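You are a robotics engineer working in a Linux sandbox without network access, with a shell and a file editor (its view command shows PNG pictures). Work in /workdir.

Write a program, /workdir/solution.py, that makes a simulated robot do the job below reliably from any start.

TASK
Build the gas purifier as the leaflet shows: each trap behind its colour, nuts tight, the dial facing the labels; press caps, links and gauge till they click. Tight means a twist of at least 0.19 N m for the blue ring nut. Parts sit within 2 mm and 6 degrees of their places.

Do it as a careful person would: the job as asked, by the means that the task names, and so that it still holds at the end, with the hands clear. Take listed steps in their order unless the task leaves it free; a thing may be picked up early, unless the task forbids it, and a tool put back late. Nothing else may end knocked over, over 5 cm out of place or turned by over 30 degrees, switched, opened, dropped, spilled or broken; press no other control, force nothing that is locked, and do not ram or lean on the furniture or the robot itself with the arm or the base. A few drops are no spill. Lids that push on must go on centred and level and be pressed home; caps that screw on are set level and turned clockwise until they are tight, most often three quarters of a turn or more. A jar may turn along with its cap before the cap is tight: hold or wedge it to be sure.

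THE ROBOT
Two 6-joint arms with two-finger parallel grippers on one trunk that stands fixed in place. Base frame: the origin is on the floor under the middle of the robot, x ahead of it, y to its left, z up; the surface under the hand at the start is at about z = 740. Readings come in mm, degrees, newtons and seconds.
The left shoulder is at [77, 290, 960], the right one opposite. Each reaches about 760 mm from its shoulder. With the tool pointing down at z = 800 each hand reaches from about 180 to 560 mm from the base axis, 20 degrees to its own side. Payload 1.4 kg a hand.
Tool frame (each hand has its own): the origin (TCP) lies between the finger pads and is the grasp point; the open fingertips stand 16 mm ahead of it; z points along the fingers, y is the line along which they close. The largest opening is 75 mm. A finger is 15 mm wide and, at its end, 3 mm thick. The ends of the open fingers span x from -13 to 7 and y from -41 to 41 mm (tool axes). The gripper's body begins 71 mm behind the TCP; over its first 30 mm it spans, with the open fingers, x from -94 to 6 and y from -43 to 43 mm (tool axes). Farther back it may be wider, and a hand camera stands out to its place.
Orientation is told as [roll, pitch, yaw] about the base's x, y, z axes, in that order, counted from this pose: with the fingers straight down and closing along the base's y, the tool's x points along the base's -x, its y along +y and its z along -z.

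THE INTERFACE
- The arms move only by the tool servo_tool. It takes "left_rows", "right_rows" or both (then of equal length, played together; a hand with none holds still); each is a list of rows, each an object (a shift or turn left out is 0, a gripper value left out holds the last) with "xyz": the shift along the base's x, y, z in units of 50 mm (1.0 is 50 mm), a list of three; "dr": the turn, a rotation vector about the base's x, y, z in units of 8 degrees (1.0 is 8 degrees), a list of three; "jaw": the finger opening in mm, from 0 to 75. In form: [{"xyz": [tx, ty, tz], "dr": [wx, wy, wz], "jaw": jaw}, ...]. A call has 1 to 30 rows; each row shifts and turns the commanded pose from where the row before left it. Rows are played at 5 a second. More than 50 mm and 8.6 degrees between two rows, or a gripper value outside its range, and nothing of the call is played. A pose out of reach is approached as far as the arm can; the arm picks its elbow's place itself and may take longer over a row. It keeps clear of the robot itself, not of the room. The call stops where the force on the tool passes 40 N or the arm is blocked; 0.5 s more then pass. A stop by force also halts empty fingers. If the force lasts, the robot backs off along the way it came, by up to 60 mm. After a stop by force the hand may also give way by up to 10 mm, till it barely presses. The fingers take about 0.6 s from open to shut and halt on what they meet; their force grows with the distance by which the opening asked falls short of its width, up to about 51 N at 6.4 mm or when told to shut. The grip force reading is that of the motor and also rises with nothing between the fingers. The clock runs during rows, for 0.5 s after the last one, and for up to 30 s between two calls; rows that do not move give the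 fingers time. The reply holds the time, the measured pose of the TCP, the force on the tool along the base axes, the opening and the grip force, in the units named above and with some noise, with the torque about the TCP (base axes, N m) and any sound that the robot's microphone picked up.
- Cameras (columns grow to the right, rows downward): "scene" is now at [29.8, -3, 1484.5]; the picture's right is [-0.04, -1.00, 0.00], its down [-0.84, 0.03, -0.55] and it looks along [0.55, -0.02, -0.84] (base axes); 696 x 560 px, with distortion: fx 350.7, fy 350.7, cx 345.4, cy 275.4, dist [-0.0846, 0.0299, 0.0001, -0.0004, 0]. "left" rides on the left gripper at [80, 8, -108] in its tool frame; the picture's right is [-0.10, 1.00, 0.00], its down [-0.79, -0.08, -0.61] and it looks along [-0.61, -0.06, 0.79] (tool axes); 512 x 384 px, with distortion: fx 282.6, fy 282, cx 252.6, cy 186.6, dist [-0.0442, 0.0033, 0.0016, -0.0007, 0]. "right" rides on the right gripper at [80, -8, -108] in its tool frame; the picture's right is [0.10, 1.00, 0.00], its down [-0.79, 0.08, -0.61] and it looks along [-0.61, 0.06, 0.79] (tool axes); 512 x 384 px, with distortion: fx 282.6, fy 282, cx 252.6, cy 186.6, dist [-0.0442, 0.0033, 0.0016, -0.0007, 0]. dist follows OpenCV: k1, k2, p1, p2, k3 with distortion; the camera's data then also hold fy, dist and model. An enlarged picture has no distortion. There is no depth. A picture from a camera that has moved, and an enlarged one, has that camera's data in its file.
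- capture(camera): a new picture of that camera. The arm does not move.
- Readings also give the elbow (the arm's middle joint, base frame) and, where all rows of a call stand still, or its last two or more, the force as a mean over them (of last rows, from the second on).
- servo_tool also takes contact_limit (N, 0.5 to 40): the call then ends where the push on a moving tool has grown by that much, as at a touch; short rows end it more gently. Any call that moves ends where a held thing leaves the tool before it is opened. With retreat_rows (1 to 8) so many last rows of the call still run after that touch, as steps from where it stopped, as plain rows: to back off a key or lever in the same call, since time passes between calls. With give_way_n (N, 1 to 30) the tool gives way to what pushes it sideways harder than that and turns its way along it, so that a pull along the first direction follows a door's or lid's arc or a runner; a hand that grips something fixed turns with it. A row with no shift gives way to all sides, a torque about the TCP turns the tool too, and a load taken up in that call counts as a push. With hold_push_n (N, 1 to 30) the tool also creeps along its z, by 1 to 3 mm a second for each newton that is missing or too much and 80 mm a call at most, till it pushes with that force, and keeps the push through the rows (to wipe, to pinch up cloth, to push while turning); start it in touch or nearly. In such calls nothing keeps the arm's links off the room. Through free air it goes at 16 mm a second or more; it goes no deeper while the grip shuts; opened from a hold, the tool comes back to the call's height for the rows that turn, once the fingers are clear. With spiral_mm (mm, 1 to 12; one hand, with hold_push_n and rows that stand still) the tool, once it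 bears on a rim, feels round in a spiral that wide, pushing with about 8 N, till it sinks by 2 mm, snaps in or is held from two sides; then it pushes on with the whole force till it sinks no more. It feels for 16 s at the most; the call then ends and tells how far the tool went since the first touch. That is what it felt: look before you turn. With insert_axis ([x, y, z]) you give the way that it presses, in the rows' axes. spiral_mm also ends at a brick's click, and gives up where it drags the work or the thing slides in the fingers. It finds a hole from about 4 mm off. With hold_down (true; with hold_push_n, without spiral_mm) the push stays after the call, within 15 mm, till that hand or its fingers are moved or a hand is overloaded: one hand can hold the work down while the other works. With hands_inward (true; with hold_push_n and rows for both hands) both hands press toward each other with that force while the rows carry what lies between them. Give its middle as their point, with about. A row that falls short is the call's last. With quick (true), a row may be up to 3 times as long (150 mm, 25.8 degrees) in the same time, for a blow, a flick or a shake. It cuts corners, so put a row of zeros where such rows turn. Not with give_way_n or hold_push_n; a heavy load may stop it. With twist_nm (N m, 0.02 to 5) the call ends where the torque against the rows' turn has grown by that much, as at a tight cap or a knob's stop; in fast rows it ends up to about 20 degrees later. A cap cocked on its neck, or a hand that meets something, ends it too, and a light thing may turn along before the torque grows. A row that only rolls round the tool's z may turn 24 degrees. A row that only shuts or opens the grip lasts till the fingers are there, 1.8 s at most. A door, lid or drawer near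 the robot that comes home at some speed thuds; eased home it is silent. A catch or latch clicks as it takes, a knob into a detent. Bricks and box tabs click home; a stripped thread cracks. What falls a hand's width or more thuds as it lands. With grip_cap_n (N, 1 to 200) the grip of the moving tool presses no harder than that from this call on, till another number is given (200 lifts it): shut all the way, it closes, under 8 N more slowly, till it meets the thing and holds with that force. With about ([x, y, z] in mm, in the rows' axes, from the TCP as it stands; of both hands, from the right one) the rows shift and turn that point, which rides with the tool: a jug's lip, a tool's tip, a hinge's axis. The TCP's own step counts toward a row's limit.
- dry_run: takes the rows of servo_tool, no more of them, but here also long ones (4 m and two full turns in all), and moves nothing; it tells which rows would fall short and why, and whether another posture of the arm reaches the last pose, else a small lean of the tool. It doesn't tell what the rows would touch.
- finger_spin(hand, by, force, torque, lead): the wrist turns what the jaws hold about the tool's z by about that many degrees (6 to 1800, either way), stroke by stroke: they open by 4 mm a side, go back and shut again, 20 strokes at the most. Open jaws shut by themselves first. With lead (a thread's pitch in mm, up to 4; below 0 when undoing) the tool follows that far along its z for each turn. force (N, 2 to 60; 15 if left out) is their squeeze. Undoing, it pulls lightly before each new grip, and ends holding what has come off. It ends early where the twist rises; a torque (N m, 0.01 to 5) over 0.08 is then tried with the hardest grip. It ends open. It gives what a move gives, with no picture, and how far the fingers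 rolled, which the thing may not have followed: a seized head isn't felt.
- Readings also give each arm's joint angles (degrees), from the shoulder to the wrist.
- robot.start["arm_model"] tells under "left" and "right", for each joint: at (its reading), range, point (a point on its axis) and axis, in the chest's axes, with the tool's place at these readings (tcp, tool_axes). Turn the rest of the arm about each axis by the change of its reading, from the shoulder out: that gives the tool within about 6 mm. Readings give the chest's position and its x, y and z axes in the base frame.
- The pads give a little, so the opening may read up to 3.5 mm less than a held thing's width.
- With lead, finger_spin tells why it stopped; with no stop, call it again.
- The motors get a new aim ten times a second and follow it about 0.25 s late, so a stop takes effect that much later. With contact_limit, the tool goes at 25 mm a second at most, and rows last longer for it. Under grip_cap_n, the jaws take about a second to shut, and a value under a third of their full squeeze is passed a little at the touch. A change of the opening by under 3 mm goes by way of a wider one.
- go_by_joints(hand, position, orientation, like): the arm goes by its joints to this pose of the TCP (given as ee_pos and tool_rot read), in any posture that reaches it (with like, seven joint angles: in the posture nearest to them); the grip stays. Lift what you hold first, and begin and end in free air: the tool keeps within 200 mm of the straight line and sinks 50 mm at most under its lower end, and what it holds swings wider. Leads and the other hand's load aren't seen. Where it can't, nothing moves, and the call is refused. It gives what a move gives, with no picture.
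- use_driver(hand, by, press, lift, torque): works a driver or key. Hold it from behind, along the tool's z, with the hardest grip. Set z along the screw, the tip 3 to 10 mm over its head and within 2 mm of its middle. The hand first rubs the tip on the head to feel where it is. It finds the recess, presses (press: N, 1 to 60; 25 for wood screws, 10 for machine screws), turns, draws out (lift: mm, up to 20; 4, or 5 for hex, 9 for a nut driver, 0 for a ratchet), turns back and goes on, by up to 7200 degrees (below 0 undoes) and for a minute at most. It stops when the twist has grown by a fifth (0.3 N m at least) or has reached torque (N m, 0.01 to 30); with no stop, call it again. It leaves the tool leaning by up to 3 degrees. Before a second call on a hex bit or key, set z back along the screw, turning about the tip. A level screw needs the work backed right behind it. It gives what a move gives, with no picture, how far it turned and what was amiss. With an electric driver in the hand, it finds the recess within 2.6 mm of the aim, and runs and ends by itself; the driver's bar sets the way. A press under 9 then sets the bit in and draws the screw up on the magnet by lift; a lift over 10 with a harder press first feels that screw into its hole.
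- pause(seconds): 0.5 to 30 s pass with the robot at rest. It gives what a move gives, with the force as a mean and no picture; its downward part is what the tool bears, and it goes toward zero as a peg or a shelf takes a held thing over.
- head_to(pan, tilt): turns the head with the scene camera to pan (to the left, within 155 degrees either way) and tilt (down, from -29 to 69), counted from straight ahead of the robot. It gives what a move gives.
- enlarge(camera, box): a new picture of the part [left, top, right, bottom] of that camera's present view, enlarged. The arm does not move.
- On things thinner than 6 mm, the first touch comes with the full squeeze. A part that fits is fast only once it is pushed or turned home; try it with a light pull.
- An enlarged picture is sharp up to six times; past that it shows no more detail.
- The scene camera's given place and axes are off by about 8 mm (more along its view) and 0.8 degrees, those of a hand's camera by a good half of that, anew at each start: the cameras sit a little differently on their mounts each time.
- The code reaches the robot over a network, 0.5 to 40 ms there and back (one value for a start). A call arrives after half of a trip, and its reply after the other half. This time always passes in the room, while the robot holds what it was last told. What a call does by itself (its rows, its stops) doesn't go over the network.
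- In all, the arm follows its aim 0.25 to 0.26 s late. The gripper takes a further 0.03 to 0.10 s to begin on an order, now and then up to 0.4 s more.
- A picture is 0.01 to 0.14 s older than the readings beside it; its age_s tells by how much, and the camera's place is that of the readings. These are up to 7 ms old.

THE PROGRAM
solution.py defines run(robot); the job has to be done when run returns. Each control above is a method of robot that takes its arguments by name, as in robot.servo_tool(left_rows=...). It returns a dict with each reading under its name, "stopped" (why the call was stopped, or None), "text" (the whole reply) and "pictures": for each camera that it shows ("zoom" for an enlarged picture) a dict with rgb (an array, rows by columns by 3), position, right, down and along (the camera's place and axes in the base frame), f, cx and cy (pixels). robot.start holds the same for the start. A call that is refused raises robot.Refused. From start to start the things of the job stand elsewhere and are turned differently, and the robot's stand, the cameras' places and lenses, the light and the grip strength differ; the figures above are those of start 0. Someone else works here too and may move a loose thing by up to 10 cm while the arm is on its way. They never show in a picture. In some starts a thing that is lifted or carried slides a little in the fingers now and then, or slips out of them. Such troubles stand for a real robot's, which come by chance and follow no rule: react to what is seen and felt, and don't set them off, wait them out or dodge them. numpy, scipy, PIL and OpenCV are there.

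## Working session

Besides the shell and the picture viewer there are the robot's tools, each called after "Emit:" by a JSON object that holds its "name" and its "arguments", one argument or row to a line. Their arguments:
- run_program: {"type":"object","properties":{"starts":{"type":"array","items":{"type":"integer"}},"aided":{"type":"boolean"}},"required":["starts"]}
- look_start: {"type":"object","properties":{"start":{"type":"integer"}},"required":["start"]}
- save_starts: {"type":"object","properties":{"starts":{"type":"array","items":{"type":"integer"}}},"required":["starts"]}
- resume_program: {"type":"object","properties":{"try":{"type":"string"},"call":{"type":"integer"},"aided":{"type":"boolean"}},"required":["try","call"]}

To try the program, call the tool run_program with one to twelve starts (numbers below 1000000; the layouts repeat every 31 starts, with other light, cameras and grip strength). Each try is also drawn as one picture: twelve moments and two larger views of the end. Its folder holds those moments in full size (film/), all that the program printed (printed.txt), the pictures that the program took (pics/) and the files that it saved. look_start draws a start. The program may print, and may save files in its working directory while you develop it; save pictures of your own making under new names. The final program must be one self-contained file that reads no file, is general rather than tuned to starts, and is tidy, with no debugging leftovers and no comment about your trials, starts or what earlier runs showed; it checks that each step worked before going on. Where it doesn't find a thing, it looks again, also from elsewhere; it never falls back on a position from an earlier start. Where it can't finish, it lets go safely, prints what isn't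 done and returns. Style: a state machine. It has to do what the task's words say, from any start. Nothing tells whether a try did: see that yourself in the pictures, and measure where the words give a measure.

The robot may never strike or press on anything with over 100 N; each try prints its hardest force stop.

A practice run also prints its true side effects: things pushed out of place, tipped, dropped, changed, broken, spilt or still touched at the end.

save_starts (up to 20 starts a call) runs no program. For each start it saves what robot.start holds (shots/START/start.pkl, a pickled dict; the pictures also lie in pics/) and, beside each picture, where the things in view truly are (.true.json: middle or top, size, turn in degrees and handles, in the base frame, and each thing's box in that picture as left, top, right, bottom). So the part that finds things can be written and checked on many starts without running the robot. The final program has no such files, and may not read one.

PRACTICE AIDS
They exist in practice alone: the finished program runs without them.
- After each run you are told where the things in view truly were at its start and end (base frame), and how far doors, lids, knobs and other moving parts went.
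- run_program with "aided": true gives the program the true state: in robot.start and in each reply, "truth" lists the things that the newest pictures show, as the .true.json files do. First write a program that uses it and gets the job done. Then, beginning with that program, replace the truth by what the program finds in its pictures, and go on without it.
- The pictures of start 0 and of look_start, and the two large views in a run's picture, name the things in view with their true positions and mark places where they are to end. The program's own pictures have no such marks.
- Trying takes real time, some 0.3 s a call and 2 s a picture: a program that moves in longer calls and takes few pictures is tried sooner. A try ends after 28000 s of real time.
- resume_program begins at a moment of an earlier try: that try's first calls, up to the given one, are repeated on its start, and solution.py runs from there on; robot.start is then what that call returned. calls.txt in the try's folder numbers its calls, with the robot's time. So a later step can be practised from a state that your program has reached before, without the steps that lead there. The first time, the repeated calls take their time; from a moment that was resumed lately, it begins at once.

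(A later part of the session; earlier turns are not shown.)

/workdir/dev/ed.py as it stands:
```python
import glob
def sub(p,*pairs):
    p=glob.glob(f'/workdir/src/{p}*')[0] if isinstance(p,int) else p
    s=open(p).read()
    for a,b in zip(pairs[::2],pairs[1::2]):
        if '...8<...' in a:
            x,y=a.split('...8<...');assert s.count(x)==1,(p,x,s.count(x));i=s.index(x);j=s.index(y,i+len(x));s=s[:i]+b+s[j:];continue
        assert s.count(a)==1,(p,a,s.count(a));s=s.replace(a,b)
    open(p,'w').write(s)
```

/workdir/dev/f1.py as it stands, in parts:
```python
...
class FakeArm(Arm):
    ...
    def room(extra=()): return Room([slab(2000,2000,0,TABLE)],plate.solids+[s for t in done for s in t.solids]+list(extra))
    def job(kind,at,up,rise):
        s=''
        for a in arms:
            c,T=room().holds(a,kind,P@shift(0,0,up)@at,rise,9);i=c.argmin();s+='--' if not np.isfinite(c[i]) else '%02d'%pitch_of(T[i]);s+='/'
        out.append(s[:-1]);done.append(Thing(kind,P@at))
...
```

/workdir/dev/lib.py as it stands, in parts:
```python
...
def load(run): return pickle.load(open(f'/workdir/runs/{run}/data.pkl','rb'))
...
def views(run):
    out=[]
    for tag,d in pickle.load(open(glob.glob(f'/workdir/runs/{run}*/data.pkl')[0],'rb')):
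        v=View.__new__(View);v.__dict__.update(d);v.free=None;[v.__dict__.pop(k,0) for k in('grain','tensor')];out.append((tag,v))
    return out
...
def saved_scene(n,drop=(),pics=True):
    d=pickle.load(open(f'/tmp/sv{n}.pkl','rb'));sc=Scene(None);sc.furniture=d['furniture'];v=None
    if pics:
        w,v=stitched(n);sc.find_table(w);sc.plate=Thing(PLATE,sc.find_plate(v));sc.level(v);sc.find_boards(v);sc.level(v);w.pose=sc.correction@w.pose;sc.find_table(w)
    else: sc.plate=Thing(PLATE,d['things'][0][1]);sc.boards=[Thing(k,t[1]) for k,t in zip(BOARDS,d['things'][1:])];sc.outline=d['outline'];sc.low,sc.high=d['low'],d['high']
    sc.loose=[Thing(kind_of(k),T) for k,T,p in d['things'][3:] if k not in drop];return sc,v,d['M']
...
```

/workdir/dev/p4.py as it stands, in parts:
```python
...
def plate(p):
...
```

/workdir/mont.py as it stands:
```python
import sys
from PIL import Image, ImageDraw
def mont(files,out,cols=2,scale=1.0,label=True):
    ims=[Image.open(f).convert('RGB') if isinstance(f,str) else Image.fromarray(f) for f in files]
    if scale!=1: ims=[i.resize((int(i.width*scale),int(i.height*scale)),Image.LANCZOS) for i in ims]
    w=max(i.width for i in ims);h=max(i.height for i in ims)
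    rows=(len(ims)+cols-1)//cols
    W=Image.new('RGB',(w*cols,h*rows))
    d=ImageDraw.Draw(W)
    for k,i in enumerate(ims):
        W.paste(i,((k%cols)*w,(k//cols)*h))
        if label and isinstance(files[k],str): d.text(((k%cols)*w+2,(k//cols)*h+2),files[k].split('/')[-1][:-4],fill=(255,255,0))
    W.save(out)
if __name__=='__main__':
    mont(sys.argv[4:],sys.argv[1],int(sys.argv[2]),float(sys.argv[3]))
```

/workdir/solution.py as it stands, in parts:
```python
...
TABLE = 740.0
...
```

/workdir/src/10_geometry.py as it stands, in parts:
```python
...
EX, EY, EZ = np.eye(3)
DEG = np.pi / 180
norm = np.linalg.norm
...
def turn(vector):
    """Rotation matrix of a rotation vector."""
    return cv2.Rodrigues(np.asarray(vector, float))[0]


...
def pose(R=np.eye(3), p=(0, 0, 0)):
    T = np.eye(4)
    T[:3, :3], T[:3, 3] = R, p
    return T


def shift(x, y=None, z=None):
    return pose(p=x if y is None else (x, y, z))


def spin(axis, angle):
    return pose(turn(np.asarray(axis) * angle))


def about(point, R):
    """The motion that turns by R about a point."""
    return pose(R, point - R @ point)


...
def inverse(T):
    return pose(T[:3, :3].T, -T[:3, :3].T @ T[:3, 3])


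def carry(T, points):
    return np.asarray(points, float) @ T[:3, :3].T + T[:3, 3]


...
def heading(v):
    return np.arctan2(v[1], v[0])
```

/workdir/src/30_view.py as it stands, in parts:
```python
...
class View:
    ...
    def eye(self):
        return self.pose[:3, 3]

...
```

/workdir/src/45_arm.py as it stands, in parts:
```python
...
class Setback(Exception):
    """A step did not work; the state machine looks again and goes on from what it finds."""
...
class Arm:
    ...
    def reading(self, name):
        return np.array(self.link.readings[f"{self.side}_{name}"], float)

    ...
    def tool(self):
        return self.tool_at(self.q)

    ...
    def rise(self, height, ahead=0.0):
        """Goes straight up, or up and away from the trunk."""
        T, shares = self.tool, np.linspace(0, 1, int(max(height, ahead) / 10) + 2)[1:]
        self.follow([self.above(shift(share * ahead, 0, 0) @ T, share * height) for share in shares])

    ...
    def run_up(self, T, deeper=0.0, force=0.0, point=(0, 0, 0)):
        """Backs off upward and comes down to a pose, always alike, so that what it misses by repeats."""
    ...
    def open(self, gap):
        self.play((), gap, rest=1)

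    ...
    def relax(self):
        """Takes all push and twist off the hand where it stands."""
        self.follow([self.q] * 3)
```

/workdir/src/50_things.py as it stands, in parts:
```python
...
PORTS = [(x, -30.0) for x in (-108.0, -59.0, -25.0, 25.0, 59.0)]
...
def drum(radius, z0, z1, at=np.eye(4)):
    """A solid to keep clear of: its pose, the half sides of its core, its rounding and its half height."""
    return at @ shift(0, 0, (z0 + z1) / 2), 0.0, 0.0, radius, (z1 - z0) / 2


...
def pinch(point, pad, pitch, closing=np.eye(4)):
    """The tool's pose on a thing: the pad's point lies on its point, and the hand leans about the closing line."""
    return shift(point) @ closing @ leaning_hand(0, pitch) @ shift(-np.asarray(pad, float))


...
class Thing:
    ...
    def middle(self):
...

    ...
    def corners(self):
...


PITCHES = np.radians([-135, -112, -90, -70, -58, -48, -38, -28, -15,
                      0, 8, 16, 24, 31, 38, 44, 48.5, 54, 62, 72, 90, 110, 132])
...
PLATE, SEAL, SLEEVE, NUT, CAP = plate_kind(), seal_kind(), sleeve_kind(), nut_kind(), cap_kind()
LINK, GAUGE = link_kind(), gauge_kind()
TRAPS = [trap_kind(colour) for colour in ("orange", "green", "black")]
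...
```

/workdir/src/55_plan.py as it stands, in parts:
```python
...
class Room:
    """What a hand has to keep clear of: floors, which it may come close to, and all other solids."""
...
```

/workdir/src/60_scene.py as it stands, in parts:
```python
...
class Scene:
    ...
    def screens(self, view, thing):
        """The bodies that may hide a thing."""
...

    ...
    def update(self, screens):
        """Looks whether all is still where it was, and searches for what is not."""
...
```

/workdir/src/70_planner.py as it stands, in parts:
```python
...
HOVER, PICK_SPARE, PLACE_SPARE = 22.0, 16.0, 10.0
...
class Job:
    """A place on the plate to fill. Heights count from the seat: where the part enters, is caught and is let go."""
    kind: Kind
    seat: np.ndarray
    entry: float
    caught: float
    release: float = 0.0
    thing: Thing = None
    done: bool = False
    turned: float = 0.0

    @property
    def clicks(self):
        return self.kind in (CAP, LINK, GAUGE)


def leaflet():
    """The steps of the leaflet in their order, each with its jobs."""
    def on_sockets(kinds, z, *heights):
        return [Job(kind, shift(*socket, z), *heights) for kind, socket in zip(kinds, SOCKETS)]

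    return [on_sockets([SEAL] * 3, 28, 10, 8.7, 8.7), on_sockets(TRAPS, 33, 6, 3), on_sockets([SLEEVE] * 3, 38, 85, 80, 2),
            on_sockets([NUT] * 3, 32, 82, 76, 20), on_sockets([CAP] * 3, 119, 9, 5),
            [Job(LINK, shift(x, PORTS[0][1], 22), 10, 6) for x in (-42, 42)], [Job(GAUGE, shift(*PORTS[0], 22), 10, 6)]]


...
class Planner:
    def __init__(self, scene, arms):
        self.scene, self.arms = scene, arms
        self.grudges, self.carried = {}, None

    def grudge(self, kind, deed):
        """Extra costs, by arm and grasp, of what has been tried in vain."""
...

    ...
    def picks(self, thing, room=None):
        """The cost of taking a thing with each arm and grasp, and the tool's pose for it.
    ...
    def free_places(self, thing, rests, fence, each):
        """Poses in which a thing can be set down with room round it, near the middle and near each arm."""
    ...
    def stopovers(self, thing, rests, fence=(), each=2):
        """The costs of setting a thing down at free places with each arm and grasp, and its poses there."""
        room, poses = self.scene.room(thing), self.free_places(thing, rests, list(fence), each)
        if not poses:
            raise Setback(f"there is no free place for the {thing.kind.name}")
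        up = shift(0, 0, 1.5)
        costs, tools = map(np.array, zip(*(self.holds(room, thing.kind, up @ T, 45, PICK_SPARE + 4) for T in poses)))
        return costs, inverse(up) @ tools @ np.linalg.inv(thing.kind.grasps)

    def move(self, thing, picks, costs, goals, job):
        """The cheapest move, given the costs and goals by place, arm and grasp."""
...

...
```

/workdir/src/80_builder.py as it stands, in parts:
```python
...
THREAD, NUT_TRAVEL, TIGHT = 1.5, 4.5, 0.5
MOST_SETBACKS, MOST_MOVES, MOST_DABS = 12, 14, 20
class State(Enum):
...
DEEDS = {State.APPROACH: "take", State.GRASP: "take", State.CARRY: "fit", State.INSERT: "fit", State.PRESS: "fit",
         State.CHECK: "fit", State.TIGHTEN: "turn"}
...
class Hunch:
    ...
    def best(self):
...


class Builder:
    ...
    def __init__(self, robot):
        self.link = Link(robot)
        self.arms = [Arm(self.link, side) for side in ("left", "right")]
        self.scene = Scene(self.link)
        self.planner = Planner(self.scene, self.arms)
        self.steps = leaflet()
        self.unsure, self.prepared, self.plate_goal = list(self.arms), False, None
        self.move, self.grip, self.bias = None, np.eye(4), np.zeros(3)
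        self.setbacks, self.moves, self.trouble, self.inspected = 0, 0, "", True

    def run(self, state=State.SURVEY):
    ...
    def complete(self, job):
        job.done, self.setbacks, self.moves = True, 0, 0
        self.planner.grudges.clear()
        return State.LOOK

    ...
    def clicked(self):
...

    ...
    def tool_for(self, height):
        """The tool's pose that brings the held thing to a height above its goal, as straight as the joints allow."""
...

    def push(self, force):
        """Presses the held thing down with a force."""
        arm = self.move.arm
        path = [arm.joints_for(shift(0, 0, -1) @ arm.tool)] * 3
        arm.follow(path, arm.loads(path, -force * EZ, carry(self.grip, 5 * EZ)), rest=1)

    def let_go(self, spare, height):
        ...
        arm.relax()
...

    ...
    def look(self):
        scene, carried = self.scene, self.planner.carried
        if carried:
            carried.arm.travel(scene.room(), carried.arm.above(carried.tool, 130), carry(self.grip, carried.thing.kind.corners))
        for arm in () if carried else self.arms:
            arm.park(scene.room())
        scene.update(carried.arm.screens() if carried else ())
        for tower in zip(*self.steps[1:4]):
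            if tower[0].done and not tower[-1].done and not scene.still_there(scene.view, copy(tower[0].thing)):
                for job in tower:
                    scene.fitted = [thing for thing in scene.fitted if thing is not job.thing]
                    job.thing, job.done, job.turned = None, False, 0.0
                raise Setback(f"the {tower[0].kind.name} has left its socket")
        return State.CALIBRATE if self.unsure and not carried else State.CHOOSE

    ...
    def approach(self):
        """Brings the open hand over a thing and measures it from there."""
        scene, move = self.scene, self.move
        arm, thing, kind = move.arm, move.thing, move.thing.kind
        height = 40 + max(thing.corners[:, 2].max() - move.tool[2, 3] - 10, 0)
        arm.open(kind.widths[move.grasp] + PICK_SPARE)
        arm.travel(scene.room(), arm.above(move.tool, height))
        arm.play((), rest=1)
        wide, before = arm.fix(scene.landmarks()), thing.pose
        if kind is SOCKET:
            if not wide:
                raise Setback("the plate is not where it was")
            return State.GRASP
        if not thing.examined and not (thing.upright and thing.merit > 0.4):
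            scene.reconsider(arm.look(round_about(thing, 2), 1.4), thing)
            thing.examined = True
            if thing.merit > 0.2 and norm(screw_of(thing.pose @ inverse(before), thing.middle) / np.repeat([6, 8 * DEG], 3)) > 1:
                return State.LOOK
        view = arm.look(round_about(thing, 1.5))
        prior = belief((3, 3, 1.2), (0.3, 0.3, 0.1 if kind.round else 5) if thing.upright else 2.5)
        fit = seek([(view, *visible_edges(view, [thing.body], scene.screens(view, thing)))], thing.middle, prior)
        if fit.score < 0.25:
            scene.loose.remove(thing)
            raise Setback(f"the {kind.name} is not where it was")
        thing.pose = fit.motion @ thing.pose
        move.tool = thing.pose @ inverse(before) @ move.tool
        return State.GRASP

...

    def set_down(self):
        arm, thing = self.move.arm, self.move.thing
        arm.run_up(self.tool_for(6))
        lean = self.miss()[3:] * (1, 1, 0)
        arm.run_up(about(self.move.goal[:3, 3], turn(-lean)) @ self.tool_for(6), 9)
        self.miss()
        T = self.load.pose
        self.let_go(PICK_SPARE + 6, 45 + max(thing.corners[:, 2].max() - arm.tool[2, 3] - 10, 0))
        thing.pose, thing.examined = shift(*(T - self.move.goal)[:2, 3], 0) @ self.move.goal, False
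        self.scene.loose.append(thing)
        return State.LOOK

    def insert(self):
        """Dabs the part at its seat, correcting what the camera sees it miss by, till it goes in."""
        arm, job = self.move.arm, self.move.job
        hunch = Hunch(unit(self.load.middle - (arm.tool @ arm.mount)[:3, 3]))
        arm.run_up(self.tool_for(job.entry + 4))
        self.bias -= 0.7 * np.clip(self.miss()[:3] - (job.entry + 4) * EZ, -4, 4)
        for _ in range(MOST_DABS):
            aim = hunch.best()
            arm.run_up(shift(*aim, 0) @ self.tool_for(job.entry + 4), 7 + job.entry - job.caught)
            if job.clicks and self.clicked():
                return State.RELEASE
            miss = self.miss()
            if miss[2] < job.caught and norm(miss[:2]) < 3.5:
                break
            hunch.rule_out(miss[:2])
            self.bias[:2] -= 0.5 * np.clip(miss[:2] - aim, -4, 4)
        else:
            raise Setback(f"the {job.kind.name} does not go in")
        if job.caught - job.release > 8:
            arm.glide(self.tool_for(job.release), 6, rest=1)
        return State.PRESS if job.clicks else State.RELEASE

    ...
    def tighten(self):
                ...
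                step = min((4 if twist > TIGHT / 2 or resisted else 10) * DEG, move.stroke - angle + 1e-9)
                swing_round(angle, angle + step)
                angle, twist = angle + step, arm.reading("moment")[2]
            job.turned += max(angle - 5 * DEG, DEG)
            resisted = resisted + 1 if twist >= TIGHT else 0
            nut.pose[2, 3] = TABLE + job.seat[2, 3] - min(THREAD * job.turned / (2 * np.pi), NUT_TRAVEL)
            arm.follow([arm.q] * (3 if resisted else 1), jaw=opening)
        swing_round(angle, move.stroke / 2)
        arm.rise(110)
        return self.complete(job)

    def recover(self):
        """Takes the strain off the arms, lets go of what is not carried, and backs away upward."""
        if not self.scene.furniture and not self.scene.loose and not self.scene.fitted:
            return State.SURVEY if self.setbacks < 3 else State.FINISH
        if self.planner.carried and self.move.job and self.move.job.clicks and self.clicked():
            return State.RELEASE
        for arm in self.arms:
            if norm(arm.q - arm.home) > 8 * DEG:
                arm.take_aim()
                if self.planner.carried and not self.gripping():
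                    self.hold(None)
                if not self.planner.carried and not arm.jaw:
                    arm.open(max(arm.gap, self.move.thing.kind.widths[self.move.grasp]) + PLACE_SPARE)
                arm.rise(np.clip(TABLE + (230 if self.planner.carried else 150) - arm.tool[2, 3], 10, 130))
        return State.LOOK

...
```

```bash
cd /workdir; cp -r src /tmp/src_bak_2120; PYTHONPATH=dev python3 - <<'E'
from ed import sub
sub(70,'''Heights count from the seat: where the part enters, is caught and is let go."""''',
'''Heights count from the seat: where the part enters, where it is caught,
    where it is let go, and from where it finds its way alone if it is well centred."""''',
'''    release: float = 0.0
''','''    release: float = 0.0
    drop: float = 0.0
''',
'''28, 10, 8.7, 8.7), on_sockets(TRAPS, 33, 6, 3), on_sockets([SLEEVE] * 3, 38, 85, 80, 2),
            on_sockets([NUT] * 3, 32, 82, 76, 20), on_sockets([CAP] * 3, 119, 9, 5),
            [Job(LINK, shift(x, PORTS[0][1], 22), 10, 6) for x in (-42, 42)], [Job(GAUGE, shift(*PORTS[0], 22), 10, 6)]]''',
'''28, 10, 8.7, 8.7, 11.5),
            on_sockets(TRAPS, 33, 6, 3),
            on_sockets([SLEEVE] * 3, 38, 85, 80, 2),
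            on_sockets([NUT] * 3, 32, 82, 76, 20),
            on_sockets([CAP] * 3, 119, 9, 5),
            [Job(LINK, shift(x, PORTS[0][1], 22), 10, 6) for x in (-42, 42)],
            [Job(GAUGE, shift(*PORTS[0], 22), 10, 6)]]''',
'''        self.grudges, self.carried = {}, None
''','''        self.grudges, self.shunned, self.carried = {}, [], None
''',
'self.free_places(thing, rests, list(fence), each)','self.free_places(thing, rests, [*fence, *self.shunned], each)')
sub(80,
'''        self.setbacks, self.moves, self.trouble, self.inspected = 0, 0, "", True
''','''        self.setbacks, self.moves, self.stuck, self.trouble, self.inspected = 0, 0, 0, "", True
''',
'''        """Counts a setback and makes the grasp that led to it dearer."""...8<...        return State.RECOVER if''',
'''        """Counts a setback and makes the grasp or the place that led to it dearer."""
        move, self.trouble = self.move, str(setback)
        self.setbacks, self.stuck = self.setbacks + 1, self.stuck + 1 if state is State.RECOVER else 0
        self.inspected = state is State.INSPECT
        if state is State.SET_DOWN:
            self.planner.shunned.append(drum(10, -50, 50, shift(move.goal[:3, 3])))
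        if state in DEEDS:
            move.thing.examined = False
            self.planner.grudge(move.thing.kind, DEEDS[state])[self.arms.index(move.arm), move.grasp] += 0.6
''',
'''        self.planner.grudges.clear()
''','''        self.planner.grudges, self.planner.shunned = {}, []
''',
'''    def push(self, force):''','''    def hover(self, height):
        """Brings the held thing to a height above its goal and learns what the arm misses that by."""
        self.move.arm.run_up(self.tool_for(height))
        miss = self.miss() - height * np.eye(6)[2]
        if miss[2] > 8 or norm(miss[:2]) > 14:
            raise Setback(f"the {self.load.kind.name} does not get to its place")
        self.bias -= 0.7 * np.clip(miss[:3], -4, 4)
        return miss

    def push(self, force):''',
'''        scene.update(carried.arm.screens() if carried else ())
''','''        before = scene.plate.corners
        scene.update(carried.arm.screens() if carried else ())
        if norm(scene.plate.corners - before, axis=1).max() > 20:
            self.prepared, self.plate_goal = len(scene.fitted) > 3, None
''',
'''        if not thing.examined and not (thing.upright and thing.merit > 0.4):
''','''        plain = thing.upright and thing.merit > 0.4 and kind is not GAUGE and not self.setbacks
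        if not thing.examined and not plain:
''',
'''    def set_down(self):...8<...        T = self.load.pose
''','''    def set_down(self):
        arm, thing, goal = self.move.arm, self.move.thing, self.move.goal
        floor, lean = carry(goal, thing.kind.corners)[:, 2].min(), self.hover(7)[3:] * (1, 1, 0)
        for deeper in (10, 14, 18):
            arm.run_up(about(goal[:3, 3], turn(-lean)) @ self.tool_for(7), deeper)
            self.miss()
            if self.load.corners[:, 2].min() < floor + 2 or arm.reading("ft_force")[2] > 2.5:
                break
        else:
            raise Setback(f"the {thing.kind.name} does not get down to the table")
''',
'''shift(*(T - self.move.goal)[:2, 3], 0) @ self.move.goal, False''','''shift(*(T - goal)[:2, 3], 0) @ goal, False''',
'''        arm.run_up(self.tool_for(job.entry + 4))...8<...            if job.clicks and self.clicked():''',
'''        deeper, force = (8, 3.5) if job.clicks else (7 + job.entry - job.caught, 0)
        self.hover(job.entry + 4)
        for dab in range(MOST_DABS):
            aim = hunch.best()
            arm.run_up(shift(*aim, 0) @ self.tool_for(job.entry + 4), deeper, force, carry(self.grip, 5 * EZ))
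''',
'''            if miss[2] < job.caught and norm(miss[:2]) < 3.5:
''','''            if norm(miss[:2]) < (3.5 if miss[2] < job.caught else 0.6 + 0.05 * dab if miss[2] < job.drop else 0):
''',
'''        arm.rise(110)
''','''        arm.rise(110)
        if job.turned < 2 * np.pi * (NUT_TRAVEL / THREAD - 1 - self.setbacks):
            raise Setback("the nut resists too early")
''',
'''                arm.rise(np.clip(TABLE + (230 if self.planner.carried else 150) - arm.tool[2, 3], 10, 130))
''','''                level = TABLE + (230 if self.planner.carried else 150)
                arm.rise(np.clip(level - arm.tool[2, 3], 10, 130), min(25 * self.stuck, 75))
''')
E
./mk; grep -h -i "moved\|someone\|slid" runs/034*/printed.txt runs/034*/*.txt | sort | uniq -c | head; ls runs/034_start32; grep -h "plate 0" runs/034*/log.txt | grep -e ' -[a-z]' | cut -c1-140 | head -40
```

```text
      2 Not done: link, gauge. Last trouble: go_by_joints was refused: it found no way there; nothing moved.
     21 SETBACK RECOVER go_by_joints was refused: it found no way there; nothing moved
      1 SLIDE c169 t191
      1 SLIDE c66 t89
calls.txt
d
film
film.png
log.txt
pics
printed.txt
s
solution.py
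v
   plate 0.80  -black trap(0.13) +black trap[538. 407. 794.]/179(0.33)  #64
   plate 0.50  -gauge(0.02) +gauge[361.  56. 771.]/0(0.49)  #298
   plate 0.50  -gauge(0.00) +gauge[361. 115. 751.]/91(0.39)  #333
   plate 0.80  -black trap(0.09) +black trap[466. 337. 793.]/0(0.26)  #39
   plate 0.80  -black trap(0.09) +black trap[466. 337. 793.]/0(0.26)  #63
   plate 0.80  -green trap(0.15) +green trap[460. 427. 796.]/11(0.20)  #94
   plate 0.80  -green trap(0.19) MISSING green trap #118
   plate 0.50  -gauge(0.00) +gauge[434. -76. 771.]/0(0.44)  #262
   plate 0.49  -gauge(0.05) +gauge[432. -77. 771.]/0(0.44)  #274
   plate 0.73  -link(0.20) +link[623.  20. 760.]/0(0.38)  #86
   plate 0.69  -link(0.18) +link[622.  20. 760.]/0(0.25)  #105
   plate 0.63  -link(0.02) +link[ 618. -134.  750.]/108(0.31)  #132
   plate 0.54  -link(0.00) MISSING link #210
   plate 0.54  -link(0.01) MISSING link #241
   plate 0.79  -seal(0.00) +seal[ 502. -146.  742.]/0(0.80)  #50
   plate 0.78  -gauge(0.00) +gauge[ 359. -103.  752.]/91(0.48)  #89
```

```bash
cd /workdir/dev; python3 - <<'E'
from lib import *
for n in range(31):
    sc,_,_=saved_scene(n,pics=False)
    B=inverse(sc.boards[1].pose)
    s=f'{n} plate{sc.plate.middle[:2].round()} {heading(sc.plate.pose[:,0])/DEG:.0f} board{sc.boards[1].middle[:2].round()}'
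    for t in sc.loose:
        if t.kind in(GAUGE,LINK): s+=f' | {t.kind.name[0]} {t.middle.round()} t{np.arccos(t.pose[2,2])/DEG:.0f} y{heading(t.pose[:,0])/DEG:.0f}'
    print(s.replace('. ',' ').replace('.]',']'))
E
```

```text
0 plate[525 -17] -89 board[ 522 -307] | l [ 395 -375  764] t14 y111 | g [ 381 -248  771] t0 y120 | l [687  -9 761] t2 y124
1 plate[570  93] -89 board[ 531 -203] | l [ 586 -129  769] t2 y117 | l [376  -8 761] t1 y165 | g [ 696 -185  757] t63 y-174
2 plate[462  70] -178 board[ 484 -252] | g [ 668 -192  771] t0 y-35 | l [ 343 -382  761] t2 y70 | l [611 -69 761] t2 y5
3 plate[558  66] 3 board[ 528 -208] | g [ 523 -209  779] t0 y1 | l [ 673 -145  761] t2 y132 | l [ 605 -110  769] t0 y12
4 plate[517  -4] -85 board[ 478 -301] | g [ 566 -436  771] t0 y21 | l [ 646 -127  761] t2 y73 | l [ 349 -271  765] t13 y63
5 plate[477  31] -42 board[ 535 -251] | l [ 373 -184  761] t1 y65 | l [ 680 -138  761] t2 y58 | g [ 718 -262  771] t0 y165
6 plate[516  98] -91 board[ 477 -206] | g [331 -51 771] t0 y47 | l [627  10 761] t2 y84 | l [ 610 -121  765] t12 y23
7 plate[388   5] 16 board[ 425 -265] | l [ 568 -278  760] t0 y51 | l [ 424 -189  768] t0 y59 | g [ 559 -338  763] t49 y-118
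8 plate[540  47] -90 board[ 524 -248] | l [ 687 -382  760] t0 y70 | l [ 672 -298  761] t2 y126 | g [ 379 -103  771] t0 y-60
9 plate[423  50] -177 board[ 482 -260] | l [ 635 -171  760] t0 y64 | l [379 -85 761] t2 y16 | g [ 343 -295  771] t0 y-168
10 plate[484 -62] 90 board[ 466 -356] | g [ 458 -418  779] t0 y-71 | l [ 318 -394  761] t1 y128 | l [ 495 -248  768] t14 y108
11 plate[408 -37] 165 board[ 474 -355] | l [ 471 -353  769] t0 y168 | l [ 636 -404  761] t2 y12 | g [ 547 -320  778] t17 y-12
12 plate[504  55] -89 board[ 472 -250] | g [ 649 -280  771] t0 y88 | l [328  -3 761] t2 y103 | l [ 619 -330  761] t3 y172
13 plate[ 551 -100] -90 board[ 494 -407] | l [ 628 -540  761] t3 y14 | l [ 635 -311  761] t2 y106 | g [ 562 -574  755] t66 y-62
14 plate[503  55] -89 board[ 494 -237] | g [ 635 -334  771] t0 y-168 | l [ 534 -303  768] t0 y85 | l [384 -60 761] t2 y6
15 plate[450  -5] -89 board[ 396 -304] | l [251 -97 760] t0 y65 | l [ 574 -371  761] t1 y169 | g [ 390 -482  771] t0 y-89
16 plate[546  31] -87 board[ 527 -253] | g [665 -71 771] t0 y34 | l [ 674 -205  760] t0 y64 | l [440 -78 761] t1 y102
17 plate[550 -49] -85 board[ 514 -346] | l [ 437 -153  760] t1 y66 | g [ 665 -183  771] t0 y111 | l [ 527 -297  769] t2 y118
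18 plate[597  -7] -87 board[ 566 -293] | l [454 -45 761] t1 y170 | g [ 462 -158  771] t1 y-25 | l [ 417 -407  749] t106 y-11
19 plate[571 -63] -91 board[ 469 -358] | l [ 611 -324  760] t0 y101 | l [ 389 -105  760] t1 y66 | g [ 669 -413  758] t73 y-45
20 plate[509 -56] -87 board[ 462 -351] | l [ 335 -498  761] t2 y23 | l [ 364 -149  761] t2 y144 | g [ 325 -441  771] t0 y12
21 plate[498  34] 95 board[ 470 -251] | l [ 617 -103  761] t2 y40 | g [ 431 -420  771] t0 y94 | l [ 558 -405  761] t1 y157
22 plate[424  25] 179 board[ 419 -307] | l [ 547 -459  761] t1 y134 | l [ 263 -348  746] t95 y-152 | g [ 324 -147  771] t0 y1
23 plate[564 -50] -90 board[ 526 -354] | g [ 374 -431  771] t0 y12 | l [ 539 -392  768] t0 y56 | l [687 -90 760] t0 y91
24 plate[544  71] -171 board[ 581 -251] | g [ 696 -307  779] t0 y32 | l [447 -90 761] t2 y45 | l [ 752 -273  760] t0 y24
25 plate[492 -79] 18 board[ 515 -354] | l [ 616 -483  761] t1 y155 | l [ 589 -243  770] t14 y90 | g [ 421 -523  771] t0 y-160
26 plate[572  42] -90 board[ 526 -251] | l [421 -10 761] t1 y106 | l [ 536 -237  769] t1 y132 | g [679 -27 771] t0 y-88
27 plate[590 -21] -88 board[ 570 -308] | g [ 710 -174  771] t0 y41 | l [ 619 -438  764] t13 y63 | l [ 442 -348  765] t13 y75
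28 plate[455 -47] -145 board[ 449 -327] | l [ 516 -230  768] t0 y52 | g [ 556 -316  764] t62 y138 | l [ 572 -515  760] t0 y68
29 plate[536 137] -16 board[ 528 -200] | g [664 -92 771] t0 y106 | l [ 615 -361  760] t0 y11 | l [523 -71 755] t108 y95
30 plate[493  -6] -91 board[ 428 -307] | l [ 286 -398  761] t2 y77 | l [ 481 -365  768] t0 y89 | g [ 538 -318  779] t1 y113
```

```bash
cd /workdir; for s in 34 53 41 37; do echo == $s; awk '/^MOVE/{f=($2=="gauge"||$2=="link")&&/table/} f' runs/034_start$s/log.txt | grep -v '^LOOK\|^CHOOSE\|absorb' | sed 's/ fix0[^ ]*//;s/\. / /g;s/\.\]/]/g;s/  */ /g' | cut -c1-140 | head -24; done
```

```text
== 34
MOVE gauge right cost1.7 g9 [ 522 -222 779] p12>0 table [380 -40 740] 
APPROACH c1809 t1918
 reconsider [ 522.1 -221.7 779 ]/12(0.60) [ 522.1 -221.6 779 ]/12(0.60) #256
 #257 approach 0.76/111 [-0.4 0.2 0.6][-0 0 0.2]
GRASP c1816 t1926
 gap 19.90
CARRY c1820 t1934
 #258 see_load 0.64/89 [-0.2 -0.6 0.7][ 0.6 -0.8 0.7]
 miss [-0.7 0.8 22.6][ 0.7 -0.9 0.9] #259 0.68/82 F [ 1.6 -0.3 0.1] 
SET_DOWN c1825 t1938
 miss [-0.1 -0.7 4.8][-0.2 -0.1 0 ] #260 0.67/80 F [-0.1 -0.1 0.5] 
 miss [ 0.3 -1.8 0.6][-0 0.2 -0.1] #261 0.69/81 F [0.4 0.2 4.5] 
 plate 0.50 -gauge(0.00) +gauge[434 -76 771]/0(0.44) #262
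MOVE gauge right cost1.9 g147 [434 -76 771] p0>0 table [380 -40 740] 
APPROACH c1844 t1952
 #264 approach 0.25/165 [ 1.9 -0 -1.6][-0 -0 -1.3]
GRASP c1850 t1962
SETBACK GRASP the fingers missed the gauge
RECOVER c1853 t1970
 plate 0.50 #265
MOVE gauge right cost2.0 g148 [433 -78 771] p8>8 table [380 -40 740] 
APPROACH c1865 t1979
 #267 approach 0.24/173 [-0.1 1.9 -2 ][ 0 -0 -1.3]
SETBACK APPROACH the gauge is not where it was
== 53
MOVE link right cost4.9 g48 [ 563 -454 760] p19>18 table [400 140 740] 
APPROACH c1574 t1625
 #241 approach 0.62/181 [ 1.4 -0.7 -2.2][-0.7 0 -0.2]
GRASP c1580 t1632
 gap 5.20
CARRY c1584 t1640
 #242 see_load 0.71/112 [-0.6 0.1 1.4][ 0 -1.5 0.6]
 miss [-3.9 -3.1 22.4][-0.3 -1.3 0.7] #243 0.71/110 F [ 0 -0.8 1.2] 
SET_DOWN c1589 t1646
 miss [-1.7 -1.4 5.1][-0.4 -0.1 -0.2] #244 0.68/110 F [0.3 0.2 0.5] 
 miss [-2.9 -0.8 -0.4][-0.4 1.5 0.1] #245 0.67/110 F [ 0.4 -1.2 3.2] 
 plate 0.59 #246
MOVE link right cost9.2 g17 [ 278 -343 746] p41>54 table [440 260 748] 
APPROACH c1649 t1694
 reconsider [ 278.4 -342.8 746.4]/95(0.48) [ 278.2 -342.9 746.4]/95(0.38) #258
 #259 approach 0.40/243 [-0.3 0.4 1.1][ 1.1 -2.3 0.5]
GRASP c1656 t1704
SETBACK GRASP head pan, tilt: [0.0, 58.0]
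RECOVER c1657 t1706
SETBACK RECOVER head pan, tilt: [0.0, 58.0]
RECOVER c1659 t1708
SETBACK RECOVER head pan, tilt: [0.0, 58.0]
RECOVER c1661 t1710
SETBACK RECOVER go_by_joints was refused: it found no way there; nothing moved
== 41
MOVE link right cost0.3 g40 [ 493 -239 768] p14>0 table [ 480 -300 748] 
APPROACH c92 t110
 reconsider [ 492.8 -239.4 767.5]/14(0.45) [ 495.7 -241 762.8]/13(0.44) #22
 #23 approach 0.65/175 [ 0.2 -0.1 0.2][-0.5 0.5 0.1]
GRASP c99 t118
 gap 5.40
CARRY c103 t125
 #24 see_load 0.69/88 [0.9 0.2 1.2][ 5.7 -1.4 0.2]
 miss [ 1.2 6.2 21 ][ 5.2 -1.1 0.2] #25 0.70/86 F [-1 0.5 -0.5] 
SET_DOWN c108 t129
 miss [-0.6 -0.2 5.3][-0.1 -0 -0.2] #26 0.68/86 F [-0.1 0.5 0.9] 
 miss [-0.5 -0.7 -0.9][ 0.1 -0.3 -0.1] #27 0.65/80 F [-0.4 0.8 3.7] 
 plate 0.77 #28
MOVE link right cost9.9 g40 [ 478 -301 769] p0>0 table [320 80 740] 
APPROACH c1478 t1569
 #221 approach 0.67/177 [ 0.7 0.3 -1.7][ 0 -0.1 -0.1]
GRASP c1484 t1577
 gap 5.20
CARRY c1488 t1584
 #222 see_load 0.69/90 [-0.2 -0.2 0.9][ 1.2 -2.3 0.1]
 miss [-4 2.3 20 ][ 1.2 -1.7 0.8] #223 0.69/93 F [-0.5 0.3 -0.2] 
SET_DOWN c1493 t1590
 miss [0.4 0.3 4.9][-0.1 -0 0.1] #224 0.63/92 F [-0.8 0.2 -0.3] 
 miss [0 0.4 0.4][ 0.9 0.3 -0.2] #225 0.59/91 F [0.2 0.9 4.4] 
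== 37
MOVE link left cost7.6 g24 [623 20 760] p36>36 table [320 180 740] 
APPROACH c1390 t1443
 reconsider [622.5 20.1 760 ]/0(0.29) [623.2 19.8 758.4]/2(0.25) #204
 #205 approach 0.66/96 [ 0.1 0.1 -0.1][-0.1 0.4 -0.2]
GRASP c1397 t1451
 gap 6.10
CARRY c1402 t1459
 #206 see_load 0.67/82 [2.5 0.5 0.6][-1.8 0.7 0.2]
 miss [18.2 -3.5 26.3][-2.5 -3.1 -0.4] #207 0.72/71 F [ 0.5 -0.4 1.8] 
SET_DOWN c1407 t1465
 miss [23.3 -4.6 18.2][-1.2 -4.8 0.5] #208 0.71/70 F [-0.4 0 2.6] 
 miss [13.6 -2.2 38 ][0.4 1.7 0.4] #209 0.70/70 F [-0.8 0.5 3.2] 
 ! heard: thud
 plate 0.54 -link(0.00) MISSING link #210
INSPECT c1426 t1478
 plate 0.54 MISSING link #213
SEARCH c1443 t1491
SETBACK SEARCH not found: link
RECOVER c1496 t1561
 plate 0.54 MISSING link #230
INSPECT c1504 t1561
 plate 0.54 MISSING link #233
SEARCH c1521 t1573
 plate 0.54 -link(0.01) MISSING link #241
```

```bash
cd /workdir/dev; python3 - <<'E'
from lib import *
vs=views('016');print([(t,round(v.f)) for t,v in vs if 'hold' in t])
ims=[v.rgb for t,v in vs if 'hold' in t and v.f>400][:2]
cv2.imwrite('/tmp/a.jpg',np.hstack(ims)[...,::-1])
E
cat /workdir/shots/17/pics/000_scene.true.json | python3 -c "
import json,sys
d=json.load(sys.stdin)
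print([k for k in d]);print([t['name'] for t in d['things']])"
```

```text
[('holders', 320), ('holders', 332), ('holders', 353), ('holders', 316), ('holders', 372)]
['time_s', 'things']
['purifier plate', 'seal disc', 'orange moisture trap', 'clear guard sleeve', 'seal disc', 'green oxygen trap', 'clear guard sleeve', 'seal disc', 'black hydrocarbon trap', 'clear guard sleeve', 'blue ring nut', 'sleeve cap', 'blue ring nut', 'sleeve cap', 'blue ring nut', 'sleeve cap']Traceback (most recent call last):
  File "<stdin>", line 4, in <module>
    return _nx.concatenate(arrs, 1, dtype=dtype, casting=casting)
           ~~~~~~~~~~~~~~~^^^^^^^^^^^^^^^^^^^^^^^^^^^^^^^^^^^^^^^
ValueError: need at least one array to concatenate
```

```bash
cd /workdir/dev; python3 - <<'E'
from lib import *
vs=views('016')
ims=[v.rgb for t,v in vs if 'hold' in t]
cv2.imwrite('/tmp/a.jpg',cv2.resize(ims[4][...,::-1],None,fx=2,fy=2,interpolation=cv2.INTER_CUBIC))
E
```

```text
(no output)
```

View /tmp/a.jpg

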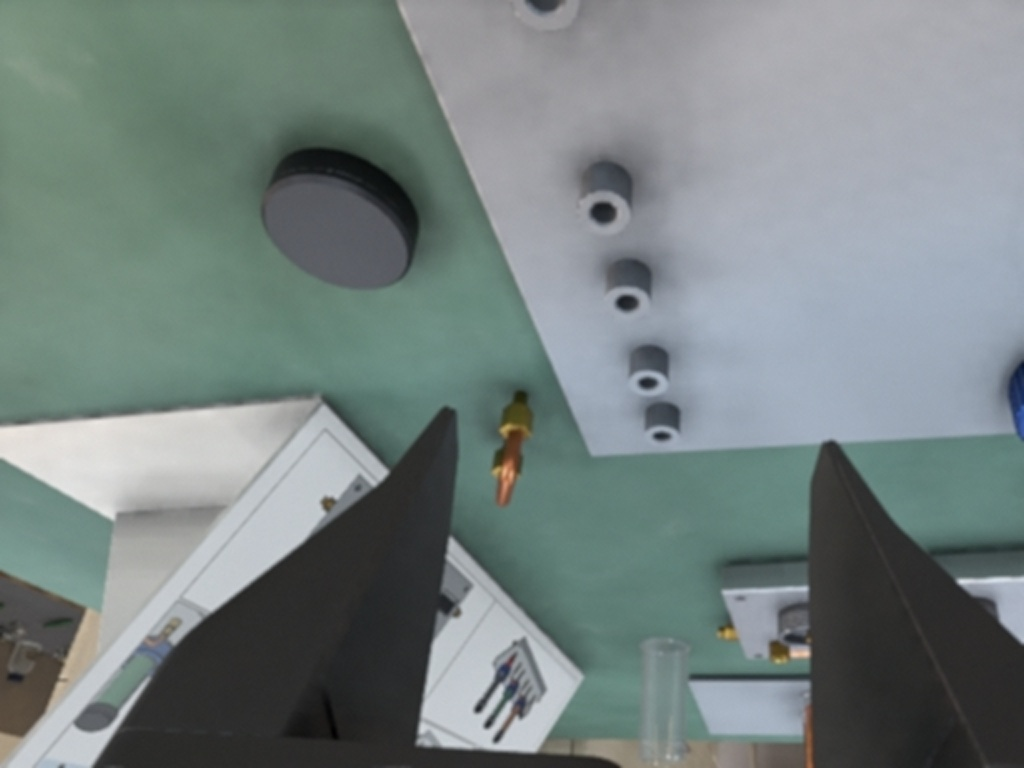

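```bash
cd /workdir; PYTHONPATH=dev python3 - <<'E'
from ed import sub
sub(50,'''        self.steady = self.rests[:3] if self.round else self.rests[1:4]
''','')
sub(70,'''        for rests, each, rounds in (job.kind.steady[:1], 1 + job.kind.round, 1), (job.kind.steady, 1, 1), (job.kind.steady, 1, 2):
''','''        for ways, each, rounds in (1, 2, 1), (4, 1, 1), (4, 1, 2):
''','self.stopovers(direct.thing, rests, each=each)','self.stopovers(direct.thing, job.kind.rests[:ways], each=each)',
'''        rests = thing.kind.steady[:1 if thing.upright and thing.kind.round else 2]
''','''        rests = thing.kind.rests[:1 if thing.upright else None]
''')
sub(80,'''    def set_down(self):...8<...        T = self.load.pose
''','''    def set_down(self):
        """Lets the thing go just over the table; a link or the gauge only when it hangs level and bears on nothing."""
        arm, thing, goal = self.move.arm, self.move.thing, self.move.goal
        floor = carry(goal, thing.kind.corners)[:, 2].min()
        self.hover(7)
        for slack in (1, 1, 1.2, 1.4, 1.7, 2, 20):
            lean, push = norm(self.hover(1.2)[3:5]), arm.reading("ft_force")[2]
            poised = thing.kind.round or (lean < 0.8 * DEG * slack and push < 1.3 * slack)
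            if poised and self.load.corners[:, 2].min() - floor < min(2.2 * slack, 4):
                break
            self.bias[2] += 0.3 * np.clip(push - 1, 0, 5)
        else:
            raise Setback(f"the {thing.kind.name} does not get down to the table")
''','''        arm.relax()
        arm.open(arm.gap + 1 + spare)''','''        arm.open(arm.gap + 1 + spare)''',
'''        self.let_go(PICK_SPARE, 45)
''','''        arm.relax()
        self.let_go(PICK_SPARE, 45)
''','''        self.let_go(PLACE_SPARE + 2, 40)
''','''        self.move.arm.relax()
        self.let_go(PLACE_SPARE + 2, 40)
''')
E
cd dev; python3 - <<'E'
from lib import *
for n,(p,y) in {1:((668,-194),0),7:((545,-335),-118),13:((545,-560),-62),19:((650,-405),-45),28:((545,-312),138)}.items():
    d=pickle.load(open(f'/tmp/sv{n}.pkl','rb'))
    sc,_,_=saved_scene(n,pics=False)
    for i,t in enumerate(d['things']):
        if t[0]=='gauge':
            d['things'][i]=(t[0],shift(*p,sc.floor(np.array([[*p,0.]]))[0])@spin(EZ,y*DEG),t[2])
    pickle.dump(d,open(f'/tmp/sv{n}.pkl','wb'))
E
time python3 f2.py
```

```text
0 h3.4: Elink 9s
1 h3.5: 8s
2 h3.7: sleL2>2_ sleL8>8(2) 10s
3 hinf: Acap DRAGl [-90.   0.   0.] h3.4 12s
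4 h3.4: 9s
5 h3.3: 7s
6 h3.5: greL29>72(12) 7s
7 h3.5: sleL20>20_ sleL8>8(2) 9s
8 h3.4: 6s
9 h3.7: 9s
10 hinf: Acap Alink Acap DRAGr [-30.  30.   0.] h3.4 11s
11 h3.5: sleL2>2_ sleR8>8(2) 9s
12 h3.5: 8s
13 h3.4: 6s
14 h3.4: 7s
15 h3.4: sleL20>20_ sleL16>16(3) 8s
16 h3.6: 8s
17 h3.4: 7s
18 h3.6: FAIL sleeve[([756.0, -36.0, 785.0], inf)] FAIL cap[([760.0, -457.0, 747.0], inf)] linR18>5_ linR47>48~ linR0>0~ linL25>25(3) 9s
19 h3.4: 8s
20 h3.6: 7s
21 hinf: Aorange trap Alink Anut DRAGl [-60.  -0.   0.] h3.5 oraL20>20_ 10s
22 h3.5: FAIL link[([263.0, -348.0, 746.0], inf)] 8s
23 h3.4: Elink sleL62>62~ 9s
24 hinf: Alink DRAGr [ -0.   -60.     0.26] h3.8 gauR50>50~ 18s
25 h3.4: 6s
26 h3.4: Egauge sleL34>58~ 9s
27 h3.6: sleL31>62(11) 7s
28 h3.1: sleL2>2_ sleR8>8(2) 6s
29 hinf: DRAGl [-60. -60.   0.] h3.6 linR24>37_ linR20>20(3) 14s
30 h3.5: 7s
real	2m17.700s
user	4m23.149s
sys	0m5.773s
```

```bash
cd /workdir; PYTHONPATH=dev python3 - <<'E'
from ed import sub
sub(50,'''    grasps = [(pinch((0, 0, 18), (1 - 2.5 * np.sin(2 * pitch), 0, 12.5), pitch, spin(EZ, np.pi / 2)), 45, 0.3)
              for pitch in PITCHES]
''','''    grasps = [(pinch((x, 0, 18), (1 - 2.5 * np.sin(2 * pitch), 0, 12.5), pitch, spin(EZ, np.pi / 2)), width, cost)
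              for x, width, cost in ((0, 45, 0.3), (-17, 11, 3), (17, 11, 3)) for pitch in PITCHES
              if not x or abs(pitch) > 40 * DEG]
''')
E
cd dev; python3 f2.py 22 29; python3 - <<'E'
from lib import *
from f1 import arms,pitch_of
sc,_,_=saved_scene(18,pics=False);pl=Planner(sc,arms)
for t in sc.loose: print(t.kind.name,t.middle.round(),round(np.arccos(t.pose[2,2])/DEG),[round(norm((t.middle-a.root)[:2])) for a in arms],pl.picks(t)[0].min().round(1),pl.picks(t,Room(sc.room().floors,[]))[0].min().round(1))
print([ (T[:2,3]-(hx,0)).round().tolist() for T,hx,hy,*_ in sc.furniture])
for k in (SEAL,TRAPS[0],SLEEVE,NUT,CAP,LINK,GAUGE):
    for r in range(640,800,5):
        t=Thing(k,shift(60+r,-300,740))
        if pl.picks(t,Room(sc.room().floors[:1],[]))[0].min()==np.inf: print(k.name,r-5);break
far=[]
for n in range(31):
    sc,_,_=saved_scene(n,pics=False)
    far+=[(round(min(norm((t.middle-a.root)[:2]) for a in arms)),n,t.kind.name) for t in sc.loose]
print(sorted(far)[-16:])
E
python3 -c "
import cv2
im=cv2.imread('/tmp/sv18.jpg');print(im.shape);cv2.imwrite('/tmp/a.jpg',cv2.resize(im,None,fx=1000/im.shape[1],fy=1000/im.shape[1],interpolation=cv2.INTER_AREA))"
```

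```text
22 h3.5: linL47>48~ 9s
29 hinf: DRAGl [-60. -60.   0.] h3.6 linR24>37_ linR20>20(3) 15s
cap [ 568. -456.  747.] 0 [911, 531] 0.2 0.2
cap [ 760. -457.  747.] 0 [1031, 717] inf inf
seal [510. 383. 757.] 0 [457, 817] 0.0 0.0
seal [509. 231. 757.] 0 [454, 695] 0.3 0.0
seal [509. 307. 757.] 0 [449, 755] 0.3 0.0
nut [ 499. -294.  757.] 0 [738, 439] 0.1 0.0
nut [ 499. -218.  757.] 0 [679, 447] 0.1 0.0
nut [ 498. -370.  757.] 0 [800, 443] 0.0 0.0
black trap [589. 306. 793.] 0 [529, 805] 0.4 0.4
orange trap [589. 230. 793.] 0 [533, 749] 0.4 0.4
cap [ 704. -291.  752.] 14 [874, 644] 1.2 1.2
green trap [573. 466. 785.] 0 [540, 922] 0.4 0.4
sleeve [457. 467. 785.] 0 [431, 864] 0.0 0.0
sleeve [425. 347. 785.] 0 [368, 743] 0.0 0.0
sleeve [756. -36. 785.] 0 [772, 744] inf 4.7
link [454. -45. 761.] 1 [524, 470] 0.0 0.0
gauge [ 462. -158.  771.] 1 [610, 426] 0.0 0.0
link [ 417. -407.  749.] 106 [792, 372] 0.6 0.6
[[1018.0, -485.0], [978.0, -453.0], [970.0, -421.0], [970.0, -389.0], [970.0, -357.0], [974.0, -325.0], [1090.0, -293.0], [922.0, -261.0], [822.0, -229.0], [814.0, -197.0], [814.0, -165.0], [814.0, -133.0], [814.0, -101.0], [810.0, -69.0], [810.0, -37.0], [810.0, -5.0], [810.0, 27.0], [810.0, 59.0], [810.0, 91.0], [810.0, 123.0], [814.0, 155.0], [814.0, 187.0], [846.0, 219.0], [1042.0, 251.0], [1142.0, 283.0], [1150.0, 315.0], [1146.0, 347.0], [1146.0, 379.0], [1146.0, 411.0]]
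seal 685
orange trap 755
sleeve 755
nut 680
cap 685
link 700
gauge 725
[(641, 5, 'link'), (643, 3, 'cap'), (644, 18, 'cap'), (645, 17, 'cap'), (647, 16, 'gauge'), (658, 27, 'cap'), (659, 5, 'gauge'), (661, 23, 'link'), (663, 27, 'gauge'), (676, 26, 'gauge'), (678, 17, 'cap'), (691, 0, 'link'), (693, 24, 'link'), (695, 23, 'sleeve'), (717, 18, 'cap'), (744, 18, 'sleeve')]
(1273, 2461, 3)
```

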